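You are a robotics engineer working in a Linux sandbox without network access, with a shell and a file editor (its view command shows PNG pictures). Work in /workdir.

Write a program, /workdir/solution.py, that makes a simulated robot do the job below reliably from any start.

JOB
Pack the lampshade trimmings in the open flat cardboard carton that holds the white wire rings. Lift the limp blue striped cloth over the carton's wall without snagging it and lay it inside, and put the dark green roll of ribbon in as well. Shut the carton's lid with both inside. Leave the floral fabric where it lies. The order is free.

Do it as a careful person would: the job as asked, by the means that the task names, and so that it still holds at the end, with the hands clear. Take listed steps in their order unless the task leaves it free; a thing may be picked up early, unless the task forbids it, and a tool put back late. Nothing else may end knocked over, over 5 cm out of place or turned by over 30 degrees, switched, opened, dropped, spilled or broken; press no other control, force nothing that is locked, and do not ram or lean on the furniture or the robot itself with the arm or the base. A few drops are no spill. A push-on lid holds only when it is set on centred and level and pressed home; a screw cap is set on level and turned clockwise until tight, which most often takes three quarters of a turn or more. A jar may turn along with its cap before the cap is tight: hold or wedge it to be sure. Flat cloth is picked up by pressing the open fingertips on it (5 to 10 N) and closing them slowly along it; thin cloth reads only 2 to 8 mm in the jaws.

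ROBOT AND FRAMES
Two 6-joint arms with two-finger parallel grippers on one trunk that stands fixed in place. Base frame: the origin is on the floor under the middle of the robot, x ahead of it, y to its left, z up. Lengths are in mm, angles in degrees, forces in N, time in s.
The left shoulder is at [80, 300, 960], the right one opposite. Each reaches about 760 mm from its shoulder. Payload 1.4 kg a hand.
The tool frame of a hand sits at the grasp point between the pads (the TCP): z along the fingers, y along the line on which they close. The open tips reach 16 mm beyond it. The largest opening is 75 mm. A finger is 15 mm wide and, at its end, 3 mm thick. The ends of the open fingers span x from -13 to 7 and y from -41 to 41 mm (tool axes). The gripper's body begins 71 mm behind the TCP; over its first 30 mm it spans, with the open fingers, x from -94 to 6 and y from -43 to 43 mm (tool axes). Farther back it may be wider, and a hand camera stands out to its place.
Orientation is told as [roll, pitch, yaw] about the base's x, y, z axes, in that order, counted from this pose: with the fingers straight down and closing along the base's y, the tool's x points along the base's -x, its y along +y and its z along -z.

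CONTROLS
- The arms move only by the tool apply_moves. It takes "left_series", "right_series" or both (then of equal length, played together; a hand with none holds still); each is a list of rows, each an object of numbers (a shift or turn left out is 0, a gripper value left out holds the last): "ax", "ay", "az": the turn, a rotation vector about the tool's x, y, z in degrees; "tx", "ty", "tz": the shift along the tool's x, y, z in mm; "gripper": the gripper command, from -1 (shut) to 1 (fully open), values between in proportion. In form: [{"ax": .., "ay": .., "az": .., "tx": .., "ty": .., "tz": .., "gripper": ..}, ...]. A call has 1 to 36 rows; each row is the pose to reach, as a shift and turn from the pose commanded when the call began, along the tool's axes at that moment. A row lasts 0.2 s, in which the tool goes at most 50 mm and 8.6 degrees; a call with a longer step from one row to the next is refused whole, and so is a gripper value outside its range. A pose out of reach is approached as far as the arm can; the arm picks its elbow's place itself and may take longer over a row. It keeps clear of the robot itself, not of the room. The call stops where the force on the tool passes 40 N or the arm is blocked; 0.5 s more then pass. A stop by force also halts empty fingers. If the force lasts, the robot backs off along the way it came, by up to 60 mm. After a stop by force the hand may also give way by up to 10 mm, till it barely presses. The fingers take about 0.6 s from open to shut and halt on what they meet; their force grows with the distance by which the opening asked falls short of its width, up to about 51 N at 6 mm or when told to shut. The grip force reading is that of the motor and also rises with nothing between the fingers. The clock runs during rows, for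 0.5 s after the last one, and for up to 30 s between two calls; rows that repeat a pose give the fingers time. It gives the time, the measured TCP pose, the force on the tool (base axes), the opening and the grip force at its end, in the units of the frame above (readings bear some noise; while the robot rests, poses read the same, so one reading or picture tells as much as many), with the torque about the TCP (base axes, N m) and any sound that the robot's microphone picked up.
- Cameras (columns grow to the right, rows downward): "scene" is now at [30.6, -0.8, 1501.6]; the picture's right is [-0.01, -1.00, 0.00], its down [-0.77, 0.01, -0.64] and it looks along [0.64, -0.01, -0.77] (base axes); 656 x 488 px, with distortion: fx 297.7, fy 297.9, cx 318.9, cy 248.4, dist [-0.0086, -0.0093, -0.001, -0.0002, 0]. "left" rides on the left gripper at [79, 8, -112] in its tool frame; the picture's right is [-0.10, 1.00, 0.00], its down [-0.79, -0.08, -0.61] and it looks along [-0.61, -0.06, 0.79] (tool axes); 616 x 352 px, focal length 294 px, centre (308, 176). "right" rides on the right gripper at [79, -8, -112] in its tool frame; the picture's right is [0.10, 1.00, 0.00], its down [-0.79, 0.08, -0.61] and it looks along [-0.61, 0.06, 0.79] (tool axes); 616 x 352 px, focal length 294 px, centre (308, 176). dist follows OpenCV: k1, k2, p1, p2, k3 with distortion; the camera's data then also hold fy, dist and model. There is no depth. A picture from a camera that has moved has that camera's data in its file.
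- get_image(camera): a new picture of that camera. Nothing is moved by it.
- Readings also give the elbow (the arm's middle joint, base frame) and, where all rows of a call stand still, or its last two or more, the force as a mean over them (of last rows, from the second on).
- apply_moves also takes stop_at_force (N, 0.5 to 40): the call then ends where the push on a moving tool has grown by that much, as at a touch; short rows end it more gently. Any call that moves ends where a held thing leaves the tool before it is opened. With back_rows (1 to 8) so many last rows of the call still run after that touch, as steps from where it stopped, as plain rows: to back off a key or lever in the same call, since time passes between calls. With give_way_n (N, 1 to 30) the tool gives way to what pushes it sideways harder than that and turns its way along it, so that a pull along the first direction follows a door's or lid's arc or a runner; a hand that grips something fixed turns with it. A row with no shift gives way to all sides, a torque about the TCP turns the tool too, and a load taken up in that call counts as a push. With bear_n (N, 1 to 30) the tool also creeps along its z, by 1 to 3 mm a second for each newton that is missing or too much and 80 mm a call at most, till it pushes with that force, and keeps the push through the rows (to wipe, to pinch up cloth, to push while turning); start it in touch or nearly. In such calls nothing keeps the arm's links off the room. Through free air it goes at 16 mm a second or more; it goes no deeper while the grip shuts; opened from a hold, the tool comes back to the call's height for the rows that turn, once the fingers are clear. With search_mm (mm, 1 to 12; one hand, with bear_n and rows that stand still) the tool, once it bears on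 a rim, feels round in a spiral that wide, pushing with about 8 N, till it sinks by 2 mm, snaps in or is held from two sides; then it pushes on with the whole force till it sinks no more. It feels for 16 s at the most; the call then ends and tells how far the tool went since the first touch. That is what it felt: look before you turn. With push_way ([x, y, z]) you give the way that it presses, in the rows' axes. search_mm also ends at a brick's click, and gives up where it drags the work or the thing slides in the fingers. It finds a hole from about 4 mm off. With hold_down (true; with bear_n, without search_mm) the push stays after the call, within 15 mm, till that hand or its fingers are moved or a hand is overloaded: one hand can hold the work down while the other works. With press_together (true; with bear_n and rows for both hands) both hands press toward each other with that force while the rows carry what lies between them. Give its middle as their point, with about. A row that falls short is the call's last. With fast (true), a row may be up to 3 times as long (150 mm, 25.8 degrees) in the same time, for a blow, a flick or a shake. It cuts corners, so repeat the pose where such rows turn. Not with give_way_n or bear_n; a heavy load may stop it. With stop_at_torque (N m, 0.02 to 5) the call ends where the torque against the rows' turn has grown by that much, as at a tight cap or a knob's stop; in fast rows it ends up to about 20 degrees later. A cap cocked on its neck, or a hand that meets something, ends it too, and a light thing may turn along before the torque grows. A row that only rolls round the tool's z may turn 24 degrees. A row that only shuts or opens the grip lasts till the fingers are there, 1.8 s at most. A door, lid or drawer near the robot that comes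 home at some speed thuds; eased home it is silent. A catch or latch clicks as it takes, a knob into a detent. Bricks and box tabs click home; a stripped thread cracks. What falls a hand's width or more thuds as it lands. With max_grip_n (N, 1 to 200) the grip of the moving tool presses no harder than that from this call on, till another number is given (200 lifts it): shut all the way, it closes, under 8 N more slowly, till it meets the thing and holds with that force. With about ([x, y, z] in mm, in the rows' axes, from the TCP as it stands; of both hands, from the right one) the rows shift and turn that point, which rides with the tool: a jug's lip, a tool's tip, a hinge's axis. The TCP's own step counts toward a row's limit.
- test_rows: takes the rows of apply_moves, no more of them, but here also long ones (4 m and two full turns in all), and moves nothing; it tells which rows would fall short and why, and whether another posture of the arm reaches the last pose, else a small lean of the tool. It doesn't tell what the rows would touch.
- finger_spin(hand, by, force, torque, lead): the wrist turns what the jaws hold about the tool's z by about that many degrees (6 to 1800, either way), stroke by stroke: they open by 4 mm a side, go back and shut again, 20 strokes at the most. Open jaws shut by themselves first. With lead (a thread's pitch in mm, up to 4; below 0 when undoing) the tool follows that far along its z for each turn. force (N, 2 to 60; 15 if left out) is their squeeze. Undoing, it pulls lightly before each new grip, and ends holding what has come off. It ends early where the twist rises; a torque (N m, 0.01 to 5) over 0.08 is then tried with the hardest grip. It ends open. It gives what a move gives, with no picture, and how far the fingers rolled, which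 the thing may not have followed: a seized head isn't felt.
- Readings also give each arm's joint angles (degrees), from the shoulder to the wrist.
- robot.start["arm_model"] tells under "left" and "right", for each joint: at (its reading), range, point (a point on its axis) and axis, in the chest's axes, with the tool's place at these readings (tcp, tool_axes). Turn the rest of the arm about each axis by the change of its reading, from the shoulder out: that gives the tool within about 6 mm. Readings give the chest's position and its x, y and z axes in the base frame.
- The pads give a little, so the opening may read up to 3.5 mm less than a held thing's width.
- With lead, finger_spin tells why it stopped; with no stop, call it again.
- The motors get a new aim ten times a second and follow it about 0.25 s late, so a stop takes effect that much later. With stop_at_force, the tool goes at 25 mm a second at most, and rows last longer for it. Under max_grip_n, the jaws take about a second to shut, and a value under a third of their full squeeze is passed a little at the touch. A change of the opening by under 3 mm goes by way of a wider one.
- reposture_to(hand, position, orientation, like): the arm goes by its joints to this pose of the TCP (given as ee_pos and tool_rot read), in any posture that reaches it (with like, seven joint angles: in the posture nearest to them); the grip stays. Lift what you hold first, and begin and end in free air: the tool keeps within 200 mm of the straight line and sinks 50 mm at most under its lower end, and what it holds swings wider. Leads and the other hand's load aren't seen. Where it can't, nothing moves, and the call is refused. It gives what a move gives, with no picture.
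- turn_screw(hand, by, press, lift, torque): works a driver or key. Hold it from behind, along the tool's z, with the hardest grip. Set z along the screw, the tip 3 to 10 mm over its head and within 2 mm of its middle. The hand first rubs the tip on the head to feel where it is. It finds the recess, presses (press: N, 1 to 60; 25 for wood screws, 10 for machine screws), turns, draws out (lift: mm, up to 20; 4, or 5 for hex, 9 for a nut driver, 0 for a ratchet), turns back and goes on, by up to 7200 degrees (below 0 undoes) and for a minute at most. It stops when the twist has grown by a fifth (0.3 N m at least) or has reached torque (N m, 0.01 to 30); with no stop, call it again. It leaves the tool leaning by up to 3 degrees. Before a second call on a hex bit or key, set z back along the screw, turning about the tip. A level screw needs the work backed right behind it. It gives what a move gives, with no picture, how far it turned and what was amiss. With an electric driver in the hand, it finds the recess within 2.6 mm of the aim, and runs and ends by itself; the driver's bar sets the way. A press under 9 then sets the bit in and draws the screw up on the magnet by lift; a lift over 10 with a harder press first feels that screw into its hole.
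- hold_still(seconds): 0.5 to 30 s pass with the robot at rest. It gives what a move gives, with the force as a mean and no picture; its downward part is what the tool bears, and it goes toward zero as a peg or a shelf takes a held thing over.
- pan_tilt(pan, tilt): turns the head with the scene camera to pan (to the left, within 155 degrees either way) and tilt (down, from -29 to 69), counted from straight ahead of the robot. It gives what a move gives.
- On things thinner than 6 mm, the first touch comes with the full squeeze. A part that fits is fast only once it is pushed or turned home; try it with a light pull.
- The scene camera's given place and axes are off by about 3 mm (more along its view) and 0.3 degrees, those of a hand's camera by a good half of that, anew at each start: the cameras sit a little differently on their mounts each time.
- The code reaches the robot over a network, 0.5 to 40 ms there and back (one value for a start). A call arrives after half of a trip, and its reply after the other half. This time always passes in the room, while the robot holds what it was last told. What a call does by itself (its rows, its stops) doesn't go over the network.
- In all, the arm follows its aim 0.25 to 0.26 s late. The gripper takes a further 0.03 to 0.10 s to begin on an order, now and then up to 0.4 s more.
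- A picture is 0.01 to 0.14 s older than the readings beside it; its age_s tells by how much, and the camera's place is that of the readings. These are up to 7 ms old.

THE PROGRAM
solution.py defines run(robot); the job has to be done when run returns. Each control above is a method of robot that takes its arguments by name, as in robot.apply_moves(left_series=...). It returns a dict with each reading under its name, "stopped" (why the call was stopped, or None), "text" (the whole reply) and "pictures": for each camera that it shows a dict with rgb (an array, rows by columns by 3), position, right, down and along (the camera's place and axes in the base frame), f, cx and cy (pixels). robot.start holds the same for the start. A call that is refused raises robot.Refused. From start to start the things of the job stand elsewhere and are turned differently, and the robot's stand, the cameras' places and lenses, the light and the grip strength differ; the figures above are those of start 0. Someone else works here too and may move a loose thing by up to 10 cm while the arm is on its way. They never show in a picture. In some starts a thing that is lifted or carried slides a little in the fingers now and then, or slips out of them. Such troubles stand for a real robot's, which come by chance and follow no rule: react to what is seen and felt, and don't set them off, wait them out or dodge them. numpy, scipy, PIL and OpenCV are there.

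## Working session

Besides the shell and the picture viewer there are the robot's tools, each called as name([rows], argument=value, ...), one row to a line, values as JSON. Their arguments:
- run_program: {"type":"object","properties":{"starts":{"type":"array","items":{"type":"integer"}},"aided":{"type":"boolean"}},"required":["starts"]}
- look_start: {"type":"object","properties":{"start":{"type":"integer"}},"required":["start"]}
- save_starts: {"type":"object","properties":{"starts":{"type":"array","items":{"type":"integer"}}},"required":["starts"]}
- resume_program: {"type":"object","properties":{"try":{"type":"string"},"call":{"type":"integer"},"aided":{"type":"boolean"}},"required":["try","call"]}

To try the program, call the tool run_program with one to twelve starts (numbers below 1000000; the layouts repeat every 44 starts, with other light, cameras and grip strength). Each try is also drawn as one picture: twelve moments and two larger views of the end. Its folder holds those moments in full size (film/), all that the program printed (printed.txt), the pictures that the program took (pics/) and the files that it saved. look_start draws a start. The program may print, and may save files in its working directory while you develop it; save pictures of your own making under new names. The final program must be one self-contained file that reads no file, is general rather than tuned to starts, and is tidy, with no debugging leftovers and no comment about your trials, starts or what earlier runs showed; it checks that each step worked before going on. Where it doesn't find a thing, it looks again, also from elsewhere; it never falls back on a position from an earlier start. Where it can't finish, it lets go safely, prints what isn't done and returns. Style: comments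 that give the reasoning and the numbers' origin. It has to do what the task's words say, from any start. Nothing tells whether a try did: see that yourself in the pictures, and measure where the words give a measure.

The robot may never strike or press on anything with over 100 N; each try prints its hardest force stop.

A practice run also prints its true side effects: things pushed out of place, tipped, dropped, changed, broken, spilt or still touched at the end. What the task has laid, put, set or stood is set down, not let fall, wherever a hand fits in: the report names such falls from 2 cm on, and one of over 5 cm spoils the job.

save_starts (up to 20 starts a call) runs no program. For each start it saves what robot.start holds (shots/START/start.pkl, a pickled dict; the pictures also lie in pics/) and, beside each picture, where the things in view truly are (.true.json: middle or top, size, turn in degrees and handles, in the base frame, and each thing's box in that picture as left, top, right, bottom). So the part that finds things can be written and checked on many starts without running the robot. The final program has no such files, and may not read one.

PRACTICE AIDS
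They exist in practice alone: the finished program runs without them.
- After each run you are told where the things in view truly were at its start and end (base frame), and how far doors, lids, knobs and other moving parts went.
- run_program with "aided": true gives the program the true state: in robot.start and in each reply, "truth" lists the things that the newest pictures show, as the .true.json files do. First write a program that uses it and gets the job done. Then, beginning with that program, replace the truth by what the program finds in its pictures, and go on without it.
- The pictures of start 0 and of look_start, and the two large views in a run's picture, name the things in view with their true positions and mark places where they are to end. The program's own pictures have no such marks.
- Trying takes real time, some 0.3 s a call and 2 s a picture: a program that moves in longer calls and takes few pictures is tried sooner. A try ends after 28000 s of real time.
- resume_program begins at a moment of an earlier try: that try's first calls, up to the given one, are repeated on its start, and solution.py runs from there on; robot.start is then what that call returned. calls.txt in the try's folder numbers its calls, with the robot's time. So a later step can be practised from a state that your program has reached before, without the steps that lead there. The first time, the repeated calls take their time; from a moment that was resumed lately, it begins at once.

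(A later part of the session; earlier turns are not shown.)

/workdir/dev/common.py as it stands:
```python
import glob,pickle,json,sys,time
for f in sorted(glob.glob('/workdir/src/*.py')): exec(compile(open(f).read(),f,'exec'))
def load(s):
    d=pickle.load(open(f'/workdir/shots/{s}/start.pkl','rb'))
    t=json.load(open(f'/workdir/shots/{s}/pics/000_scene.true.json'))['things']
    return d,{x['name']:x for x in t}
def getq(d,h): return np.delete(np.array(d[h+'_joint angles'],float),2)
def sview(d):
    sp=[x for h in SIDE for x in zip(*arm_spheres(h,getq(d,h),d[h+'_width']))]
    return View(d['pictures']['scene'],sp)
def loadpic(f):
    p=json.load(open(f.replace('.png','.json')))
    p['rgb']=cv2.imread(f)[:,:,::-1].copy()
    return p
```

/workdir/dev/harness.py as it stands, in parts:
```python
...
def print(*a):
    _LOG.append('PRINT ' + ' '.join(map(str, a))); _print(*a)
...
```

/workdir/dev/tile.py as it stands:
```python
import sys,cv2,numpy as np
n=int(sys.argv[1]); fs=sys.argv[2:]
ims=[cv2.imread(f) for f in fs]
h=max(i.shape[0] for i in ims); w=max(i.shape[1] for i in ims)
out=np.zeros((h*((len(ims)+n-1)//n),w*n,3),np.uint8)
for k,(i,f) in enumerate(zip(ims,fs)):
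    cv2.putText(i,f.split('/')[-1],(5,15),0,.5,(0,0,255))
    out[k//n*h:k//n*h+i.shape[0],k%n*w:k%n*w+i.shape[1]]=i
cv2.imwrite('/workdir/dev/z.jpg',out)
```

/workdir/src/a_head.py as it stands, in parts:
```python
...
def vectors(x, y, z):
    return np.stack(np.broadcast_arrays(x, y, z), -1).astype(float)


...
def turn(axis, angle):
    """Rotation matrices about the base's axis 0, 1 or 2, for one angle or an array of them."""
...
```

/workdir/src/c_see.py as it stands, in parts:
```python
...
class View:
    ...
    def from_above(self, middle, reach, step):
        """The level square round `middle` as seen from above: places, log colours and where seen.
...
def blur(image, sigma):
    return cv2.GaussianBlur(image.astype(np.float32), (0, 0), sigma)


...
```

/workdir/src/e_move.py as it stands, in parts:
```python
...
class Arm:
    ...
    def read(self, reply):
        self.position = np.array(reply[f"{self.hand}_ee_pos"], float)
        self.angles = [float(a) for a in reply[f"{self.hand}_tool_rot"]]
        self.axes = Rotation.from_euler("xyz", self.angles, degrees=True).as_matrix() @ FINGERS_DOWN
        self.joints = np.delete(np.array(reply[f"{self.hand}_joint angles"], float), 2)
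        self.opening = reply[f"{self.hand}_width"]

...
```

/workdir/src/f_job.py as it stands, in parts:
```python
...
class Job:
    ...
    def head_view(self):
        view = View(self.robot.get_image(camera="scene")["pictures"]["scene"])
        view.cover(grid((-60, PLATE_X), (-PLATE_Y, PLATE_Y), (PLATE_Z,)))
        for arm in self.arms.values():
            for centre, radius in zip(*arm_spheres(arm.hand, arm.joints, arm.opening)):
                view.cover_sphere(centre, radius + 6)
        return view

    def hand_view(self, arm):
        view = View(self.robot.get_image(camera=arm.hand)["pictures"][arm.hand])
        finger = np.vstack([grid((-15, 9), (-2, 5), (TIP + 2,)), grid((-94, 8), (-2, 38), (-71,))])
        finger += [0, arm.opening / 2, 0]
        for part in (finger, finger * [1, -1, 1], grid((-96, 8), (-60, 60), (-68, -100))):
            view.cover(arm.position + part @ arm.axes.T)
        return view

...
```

View /workdir/dev/z.jpg

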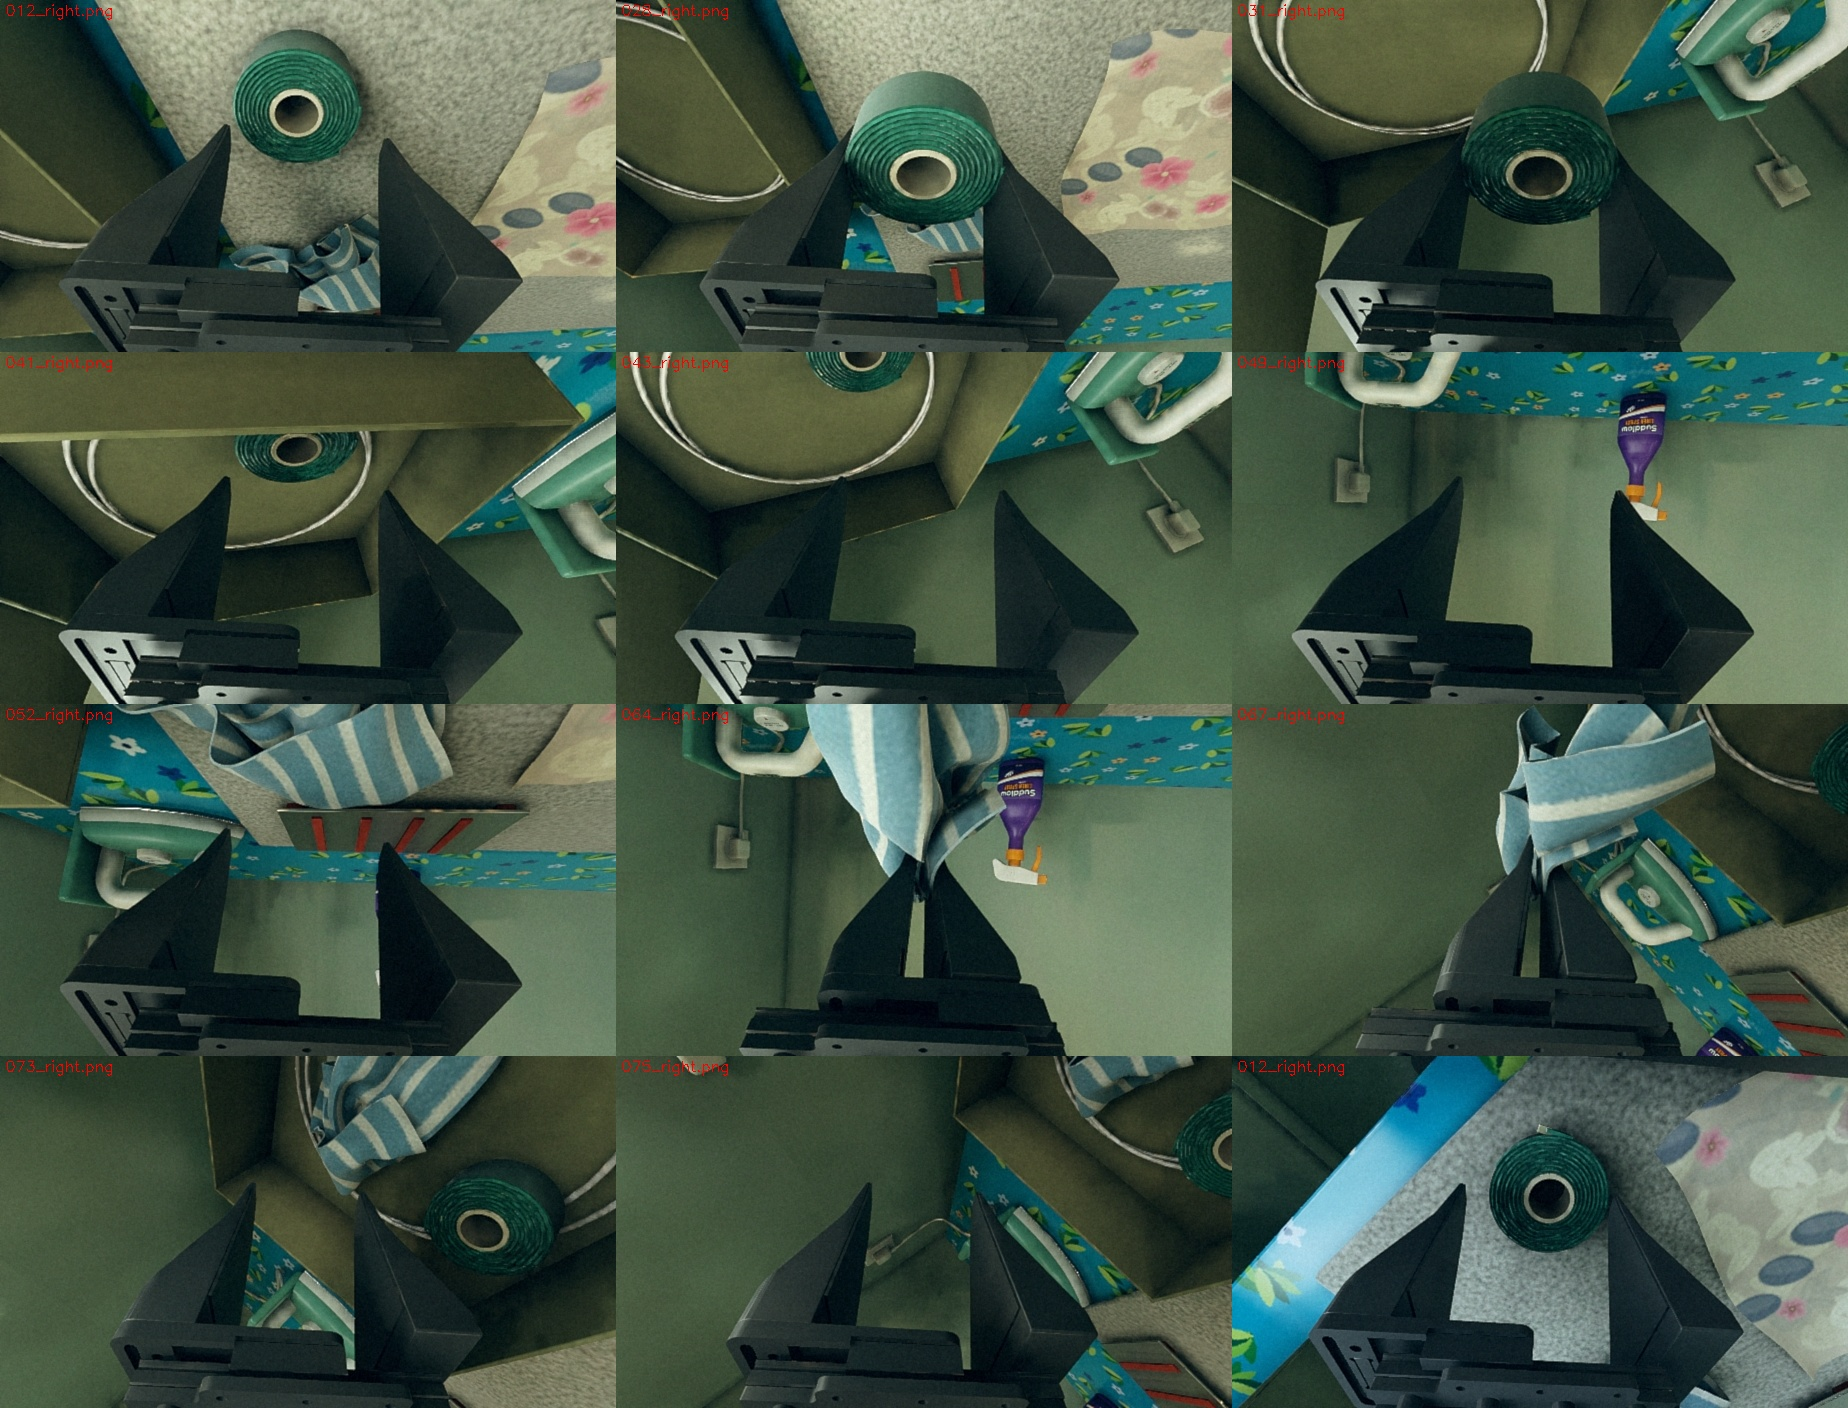

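```bash
cd /workdir && python3 - <<'E'
import json
t=json.load(open('shots/1/pics/000_scene.true.json'))
for x in t['things']: print(x)
E
cat dev/tcarton.py; cd runs/008_start13/pics; python3 /workdir/dev/tile.py 3 046_scene.png 065_scene.png 068_scene.png 078_scene.png 085_scene.png 096_scene.png
```

```text
{'name': 'ribbon roll', 'centre': [233.0, 122.0, 786.0], 'size': [63.0, 66.0, 29.0], 'yaw': -103.0, 'tilt': 0, 'foot_top_z': [772.0, 801.0], 'box': [250, 357, 285, 397]}
{'name': 'ring carton', 'centre': [544.0, -36.0, 798.0], 'size': [250.0, 270.0, 77.0], 'yaw': -43.0, 'tilt': 0, 'foot_top_z': [760.0, 837.0], 'box': [276, 188, 430, 327]}
{'name': 'striped rag', 'centre': [413.0, 204.0, 788.0], 'corners': [[469.0, 195.0, 778.0], [390.0, 279.0, 786.0], [363.0, 160.0, 798.0], [472.0, 116.0, 782.0]], 'top_z': 821.0, 'own_corners': [[357.0, 187.0, 773.0], [363.0, 160.0, 798.0], [472.0, 116.0, 782.0], [369.0, 216.0, 782.0]], 'lies_open': 0.27, 'box': [210, 273, 287, 319]}
{'name': 'ring carton lid', 'centre': [661.0, 91.0, 972.0], 'handles': [[680.0, 112.0, 1102.0]], 'moves': 'turns', 'axis': [-0.74, 0.68, 0.0], 'pivot': [635.0, 63.0, 837.0], 'now': 105.1, 'shut_open': [0.0, 120.0], 'box': [237, 81, 347, 237]}
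{'name': 'iron rest', 'centre': [495.0, 368.0, 779.0], 'size': [210.0, 120.0, 14.0], 'yaw': 135.0, 'tilt': 0, 'foot_top_z': [772.0, 786.0], 'box': [136, 236, 236, 303]}
{'name': 'wool pressing mat', 'centre': [276.0, 347.0, 766.0], 'size': [600.0, 500.0, 12.0], 'yaw': -45.0, 'tilt': 0, 'foot_top_z': [760.0, 772.0], 'box': [-12, 216, 350, 502]}
{'name': 'floral fabric piece', 'centre': [180.0, 387.0, 773.0], 'corners': [[381.0, 357.0, 780.0], [133.0, 581.0, 772.0], [-43.0, 411.0, 772.0], [207.0, 186.0, 772.0]], 'top_z': 780.0, 'own_corners': [[-43.0, 411.0, 772.0], [207.0, 186.0, 772.0], [381.0, 357.0, 780.0], [133.0, 581.0, 772.0]], 'lies_open': 1.0, 'box': [24, 303, 235, 471]}
{'name': 'iron dial', 'centre': [699.0, 192.0, 807.0], 'handles': [[699.0, 192.0, 807.0]], 'moves': 'turns', 'axis': [0.0, 0.0, -1.0], 'pivot': [699.0, 192.0, 802.0], 'now': 0.0, 'shut_open': [0.0, 240.0]}
{'name': 'craft iron', 'centre': [688.0, 204.0, 817.0], 'size': [183.0, 90.0, 114.0], 'yaw': 132.0, 'tilt': 0, 'foot_top_z': [760.0, 874.0], 'box': [238, 184, 270, 229]}
{'name': 'wire ring', 'centre': [538.0, -34.0, 765.0], 'size': [202.0, 202.0, 3.0], 'yaw': 137.0, 'tilt': 0, 'foot_top_z': [763.0, 766.0], 'box': [309, 229, 390, 297]}
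{'name': 'wire ring', 'centre': [552.0, -40.0, 768.0], 'size': [202.0, 202.0, 3.0], 'yaw': 179.0, 'tilt': 0, 'foot_top_z': [766.0, 770.0], 'box': [312, 225, 392, 291]}
{'name': 'small spray bottle', 'centre': [629.0, 601.0, 872.0], 'size': [99.0, 52.0, 225.0], 'yaw': -25.0, 'tilt': 0, 'foot_top_z': [760.0, 985.0], 'box': [57, 148, 137, 229]}
from common import *
d,T=load(13)
for h in SIDE:
    q=getq(d,h); p,R=tool_pose(h,q); print(p.round(1),d[h+'_ee_pos'],joints(h,p,R))
    q=np.array([20,10,100,30,60,-70.]); print(joints(h,*tool_pose(h,q)))
print(tool_pose('right',np.array([-1.5, -20.4, 135.2, 33.3, 65.3, -33.8]))[0], tool_pose('left',np.array([31.8, 36.8, 78.5, 29.4, 88.4, 27.0]))[0])
for s in range(48):
    d,T=load(s); v=sview(d); t0=time.time()
    tb=find_table(v); m=np.array(T['wool pressing mat']['centre'])
    P=carton_places(v,tb)
    c,w,l=fit_carton(v,P,LID_OPEN); t=T['ring carton']
    print(s,'tab',np.degrees(np.arctan2(tb[0][0,1],tb[0][0,0])).round(),(tb[1]-tb[0]@m).round(),len(P),'err %.0f %.0f %.1f lid %.1f w %.2f l %.0f  %.1fs'%(c.x-t['centre'][0],c.y-t['centre'][1],(c.yaw-t['yaw']+180)%360-180,c.lid,w,l,time.time()-t0))
```

View /workdir/dev/z.jpg

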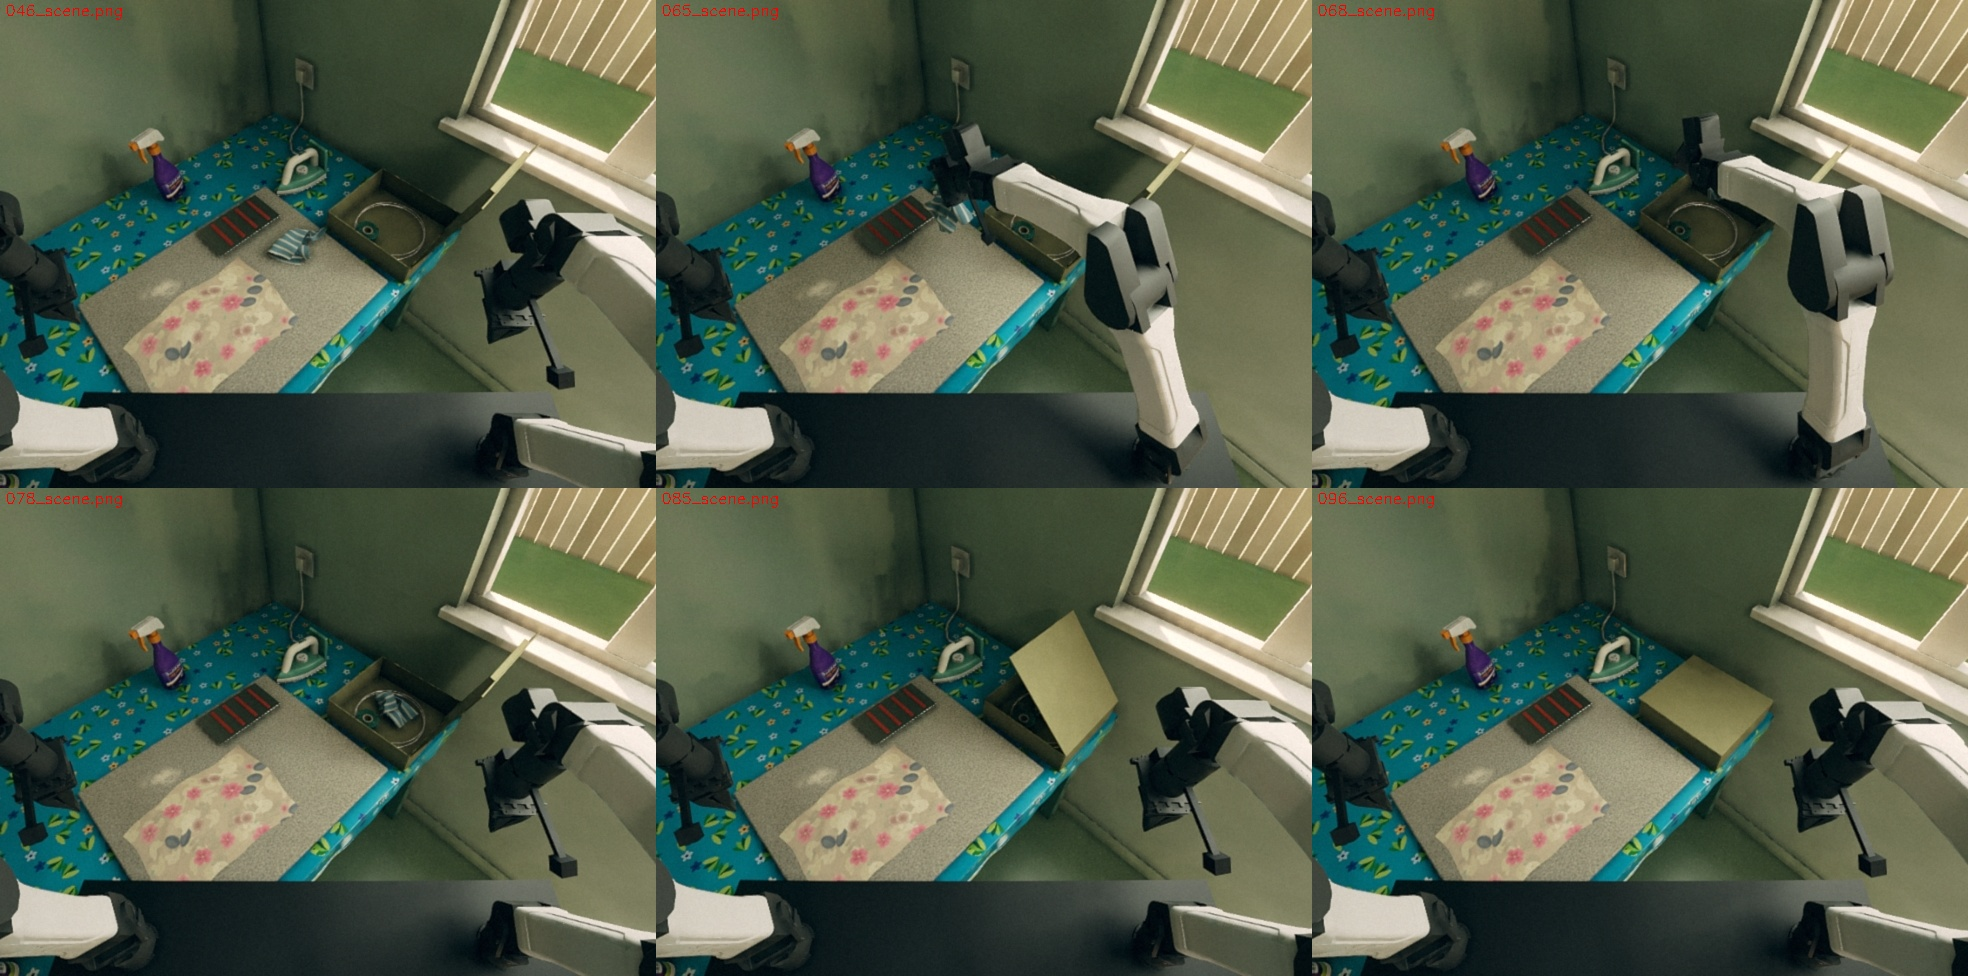

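```bash
cd /workdir && cat > dev/common.py <<'E'
import glob,pickle,json,sys,time
for f in sorted(glob.glob('/workdir/src/*.py')): exec(compile(open(f).read(),f,'exec'))
def load(s):
    d=pickle.load(open(f'/workdir/shots/{s}/start.pkl','rb'))
    T={}
    for c in ('left','right','scene'):
        try: T.update({x['name']:x for x in json.load(open(f'/workdir/shots/{s}/pics/000_{c}.true.json'))['things']})
        except FileNotFoundError: pass
    return d,T
def getq(d,h): return np.delete(np.array(d[h+'_joint angles'],float),2)
class Fake:
    Refused=Exception
    def __init__(s,readings,pics): s.start=readings; s.pics=pics
    def get_image(s,camera): return {'pictures':s.pics}
def sview(d,cam='scene',pic=None):
    j=Job(Fake(d,{cam:pic} if pic else d['pictures']))
    return j.head_view() if cam=='scene' else j.hand_view(j.arms[cam])
def loadpic(f):
    p=json.load(open(f.replace('.png','.json')))
    p['rgb']=cv2.imread(f)[:,:,::-1].copy()
    return p
E
cat > dev/t.py <<'E'
exec(open('/workdir/dev/common.py').read())
rows=[]
for s in range(48):
    d,T=load(s)
    for cam in ('scene','left','right'):
        v=sview(d,cam)
        m=np.array(T['wool pressing mat']['centre']); 
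        P,C,S=v.from_above(vectors(*m[:2],772),450,2); C=blur(C,1)
        uv=(P-m)@turn(2,45); u,vv=uv[...,0],-uv[...,1]
        ch=np.dstack([C[...,2]-C[...,0],C[...,2]-C[...,1],C[...,1]])
        mat=S&(abs(u)<235)&(vv>90)&(vv<285)&(u<90)
        if mat.sum()<1500: continue
        ref=np.median(ch[mat],0)
        def at(c,z,r0,r1,q=None):
            P,C,S=v.from_above(vectors(*c[:2],z),60,1); C=blur(C,1)
            ch=np.dstack([C[...,2]-C[...,0],C[...,2]-C[...,1],C[...,1]])
            r=np.linalg.norm((P-c)[...,:2],axis=-1); k=(r>=r0)&(r<r1)
            if S[k].mean()<.7: return np.full(3,np.nan)
            a=ch[k&S]
            if q is not None: a=a[a[:,0]>np.median(a[:,0])] if q else a[a[:,0]<np.percentile(a[:,0],20)]
            return np.median(a,0)-ref
        tc=S&(ch[...,0]-ref[0]>.9)
        n=np.full(3,np.nan)
        rows.append((cam=='scene',*ref,*(at(np.array(T['ribbon roll']['centre']),801,18,27) if 'ribbon roll' in T else n),*(at(np.array(T['striped rag']['centre']),795,0,35,1) if 'striped rag' in T else n),*(at(np.array(T['striped rag']['centre']),795,0,35,0) if 'striped rag' in T else n),*(np.median(ch[tc],0)-ref)))
R=np.array(rows,float)
np.set_printoptions(precision=2,suppress=True,linewidth=200)
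for k in (1,0):
    A=R[R[:,0]==k][:,1:]; print('scene' if k else 'hand',len(A))
    for i,n in enumerate(['mat','roll','blue','white','table']):
        B=A[:,3*i:3*i+3]; B=B[~np.isnan(B[:,0])]
        print(n,len(B),*[np.percentile(B[:,j],[0,10,50,90,100]) for j in range(3)])
E
OMP_NUM_THREADS=1 python3 dev/t.py
```

```text
scene 48
mat 48 [-0.22 -0.14 -0.05 -0.01  0.02] [-0.2  -0.16 -0.11 -0.07 -0.05] [4.54 4.77 5.04 5.22 5.3 ]
roll 48 [0.35 0.54 0.65 0.79 0.82] [-0.1  -0.09 -0.07 -0.05 -0.01] [-0.6  -0.54 -0.43 -0.29 -0.08]
blue 46 [0.31 0.36 0.43 0.5  0.6 ] [0.09 0.12 0.15 0.16 0.17] [-0.68 -0.24 -0.11 -0.05 -0.  ]
white 46 [0.13 0.15 0.17 0.2  0.25] [0.04 0.07 0.08 0.09 0.11] [-0.09  0.1   0.2   0.27  0.32]
table 48 [1.46 1.68 1.94 2.08 2.18] [0.18 0.21 0.24 0.27 0.29] [-0.98 -0.63 -0.4  -0.18  0.04]
hand 51
mat 51 [-0.21 -0.16 -0.06  0.    0.03] [-0.18 -0.16 -0.1  -0.07 -0.03] [4.73 4.91 5.1  5.25 5.36]
roll 2 [0.33 0.34 0.37 0.41 0.42] [-0.09 -0.08 -0.06 -0.04 -0.04] [-0.3 -0.3 -0.3 -0.3 -0.3]
blue 31 [0.31 0.33 0.4  0.44 0.52] [0.09 0.11 0.14 0.16 0.17] [-0.34 -0.08 -0.02  0.05  0.07]
white 31 [0.02 0.04 0.07 0.1  0.11] [0.01 0.03 0.05 0.08 0.1 ] [0.01 0.16 0.21 0.29 0.34]
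table 51 [1.44 1.65 1.9  2.06 2.44] [0.13 0.19 0.23 0.26 0.28] [-0.98 -0.61 -0.43 -0.27  0.04]
```

```bash
cd /workdir && tail -22 runs/008_start0/log.txt | cut -c1-330; cat dev/tplan.py; python3 - <<'E'
exec(open('/workdir/dev/common.py').read())
for s in (0,44,1,45,2,46,3,47):
    d,T=load(s); print(s,d['left_ee_pos'],d['right_ee_pos'],T['ring carton']['centre'],T['ring carton']['yaw'],T['ribbon roll']['centre'])
E
```

```text
      plan_pick: right cost 57310.5 end [380. 236. 788.] lean 40 q [ 54.  85.  14.  55.  59. -46.] (0.3s)
      plan_route: (80, 6) mean [-11.   7.  96.  71.  90.  -0.] (0.0s)
40 t=46.9 travel<transfer l [379.2, 235.1, 973.6] F[-4.9, 1.1, -1.6] w 75.0 g 0.1  
41 image left hand_view<transfer
42 image left hand_view<pick_cloth
43 t=48.7 pick_cloth<transfer l [382.8, 233.1, 853.3] F[0.7, 0.8, 2.2] w 75.0 g 0.1  
44 image left hand_view<pick_cloth
45 t=50.4 pick_cloth<transfer l [382.4, 233.8, 793.1] F[0.1, 0.8, 2.5] w 75.0 g 0.0  
         TRUE roll [478, 11, 780] 4; rag [378, 242, 785] 817.0; carton [542, -28, 798] 0; lid 105.2
46 t=51.1 shift<lower_to_touch l [382.0, 233.7, 788.8] F[0.1, -0.7, 2.8] w 75.0 g 0.0  
         TRUE roll [478, 11, 780] 4; rag [377, 242, 784] 816.0; carton [542, -28, 798] 0; lid 105.2
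47 t=51.9 shift<lower_to_touch l [382.0, 234.0, 788.3] F[0.2, -0.7, 6.6] w 74.8 g 0.1  
         TRUE roll [478, 11, 780] 4; rag [377, 242, 784] 815.0; carton [542, -28, 798] 0; lid 105.2
48 t=52.6 shift<lower_to_touch l [382.2, 234.6, 787.9] F[-1.7, -0.3, 8.4] w 74.8 g 0.1  
49 t=53.5 set_opening<pick_cloth l [382.7, 236.2, 787.7] F[-1.3, -0.4, 7.3] w 55.0 g 0.3  
         TRUE roll [478, 11, 780] 4; rag [376, 239, 785] 817.0; carton [542, -28, 798] 0; lid 105.2
50 t=59.0 set_opening<pick_cloth l [383.7, 239.7, 787.6] F[0.0, 0.8, 8.1] w 35.2 g 0.9  
         TRUE roll [478, 11, 780] 4; rag [376, 239, 786] 821.0; carton [542, -28, 798] 0; lid 105.2
51 t=60.3 set_opening<pick_cloth l [384.4, 247.5, 790.0] F[-0.2, 0.1, 0.2] w 17.6 g 0.1 stopped in row 1 (left hand): the held thing left the tool; the commanded pose is now the measured one ['stopped in row 1 (left hand): the held thing left the tool; the commanded pose is now the measured one']
         TRUE roll [478, 11, 780] 4; rag [377, 246, 788] 824.0; carton [542, -28, 798] 0; lid 105.2
52 t=61.5 take_aim_from_readings<set_opening l [384.3, 247.3, 790.0] F[-0.4, -0.3, 0.2] w 17.6 g 0.1  
         TRUE roll [478, 11, 780] 4; rag [377, 246, 789] 825.0; carton [542, -28, 798] 0; lid 105.2
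from common import *
def troom(T):
    t=T['ring carton']; m=np.array(T['wool pressing mat']['centre']); 
    u,v=unit(np.array([1.,1,0])),unit(np.array([1.,-1,0]))
    c=Carton(*t['centre'][:2],t['yaw'],105.)
    cs=c.to_base(grid((-125,125),(-135,135),(0,)))
    return Room(c,((u,u@m+580),(v,max(v@m+625,(cs@v).max()+10))))
def lean(s): return np.degrees(np.arccos(-s.axes[-1][2,2]))
if __name__=='__main__':
  for s in map(int,sys.argv[1:]):
    d,T=load(s); room=troom(T); t0=time.time(); out=f'{s:2d} y{room.carton.yaw:4.0f}'
    rp=None
    for th,n in ((ROLL,'ribbon roll'),(CLOTH,'striped rag')):
        pl=np.array([*T[n]['centre'][:2],MAT_Z]); best=1e99; out+=' |'
        for h in SIDE:
            a=plan_pick(room,h,th,pl); b=plan_put(room,h,th,a.axes[-1][2],rp if th is CLOTH else None)
            out+=f' {h[0]} {min(a.cost,999):3.0f}/{lean(a):2.0f} {min(b.cost,999):3.0f}/{lean(b):2.0f}'
            if th is ROLL and a.cost+b.cost<best: best=a.cost+b.cost; rp=b.positions[-1]
    out+=' | '+' '.join(f'{min(999,plan_lid_push(room,h,40).cost):3.0f}' for h in SIDE)
    r2=replace(room,carton=replace(room.carton,lid=38.))
    out+=' | '+' '.join(f'{min(999,plan_lid_push(r2,h,0).cost):3.0f}' for h in SIDE)
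    print(out,f'{time.time()-t0:.0f}s',flush=True)
0 [397.1, 299.7, 883.7] [296.9, -246.6, 771.2] [542.0, -28.0, 798.0] 125.0 [307.0, 75.0, 786.0]
44 [397.4, 297.4, 885.0] [297.2, -246.2, 771.3] [542.0, -28.0, 798.0] 125.0 [307.0, 75.0, 786.0]
1 [396.2, 303.0, 885.0] [306.3, -297.8, 884.4] [544.0, -36.0, 798.0] -43.0 [233.0, 122.0, 786.0]
45 [396.5, 297.4, 885.6] [306.1, -300.0, 884.4] [544.0, -36.0, 798.0] -43.0 [233.0, 122.0, 786.0]
2 [393.4, 303.6, 890.3] [306.7, -300.1, 884.7] [556.0, -25.0, 798.0] 142.0 [223.0, 127.0, 786.0]
46 [393.6, 300.0, 889.3] [307.0, -300.2, 884.7] [556.0, -25.0, 798.0] 142.0 [223.0, 127.0, 786.0]
3 [393.0, 302.7, 890.5] [307.1, -300.1, 884.8] [516.0, -49.0, 798.0] -45.0 [327.0, 64.0, 786.0]
47 [393.6, 299.1, 891.3] [307.1, -302.5, 884.6] [516.0, -49.0, 798.0] -45.0 [327.0, 64.0, 786.0]
```

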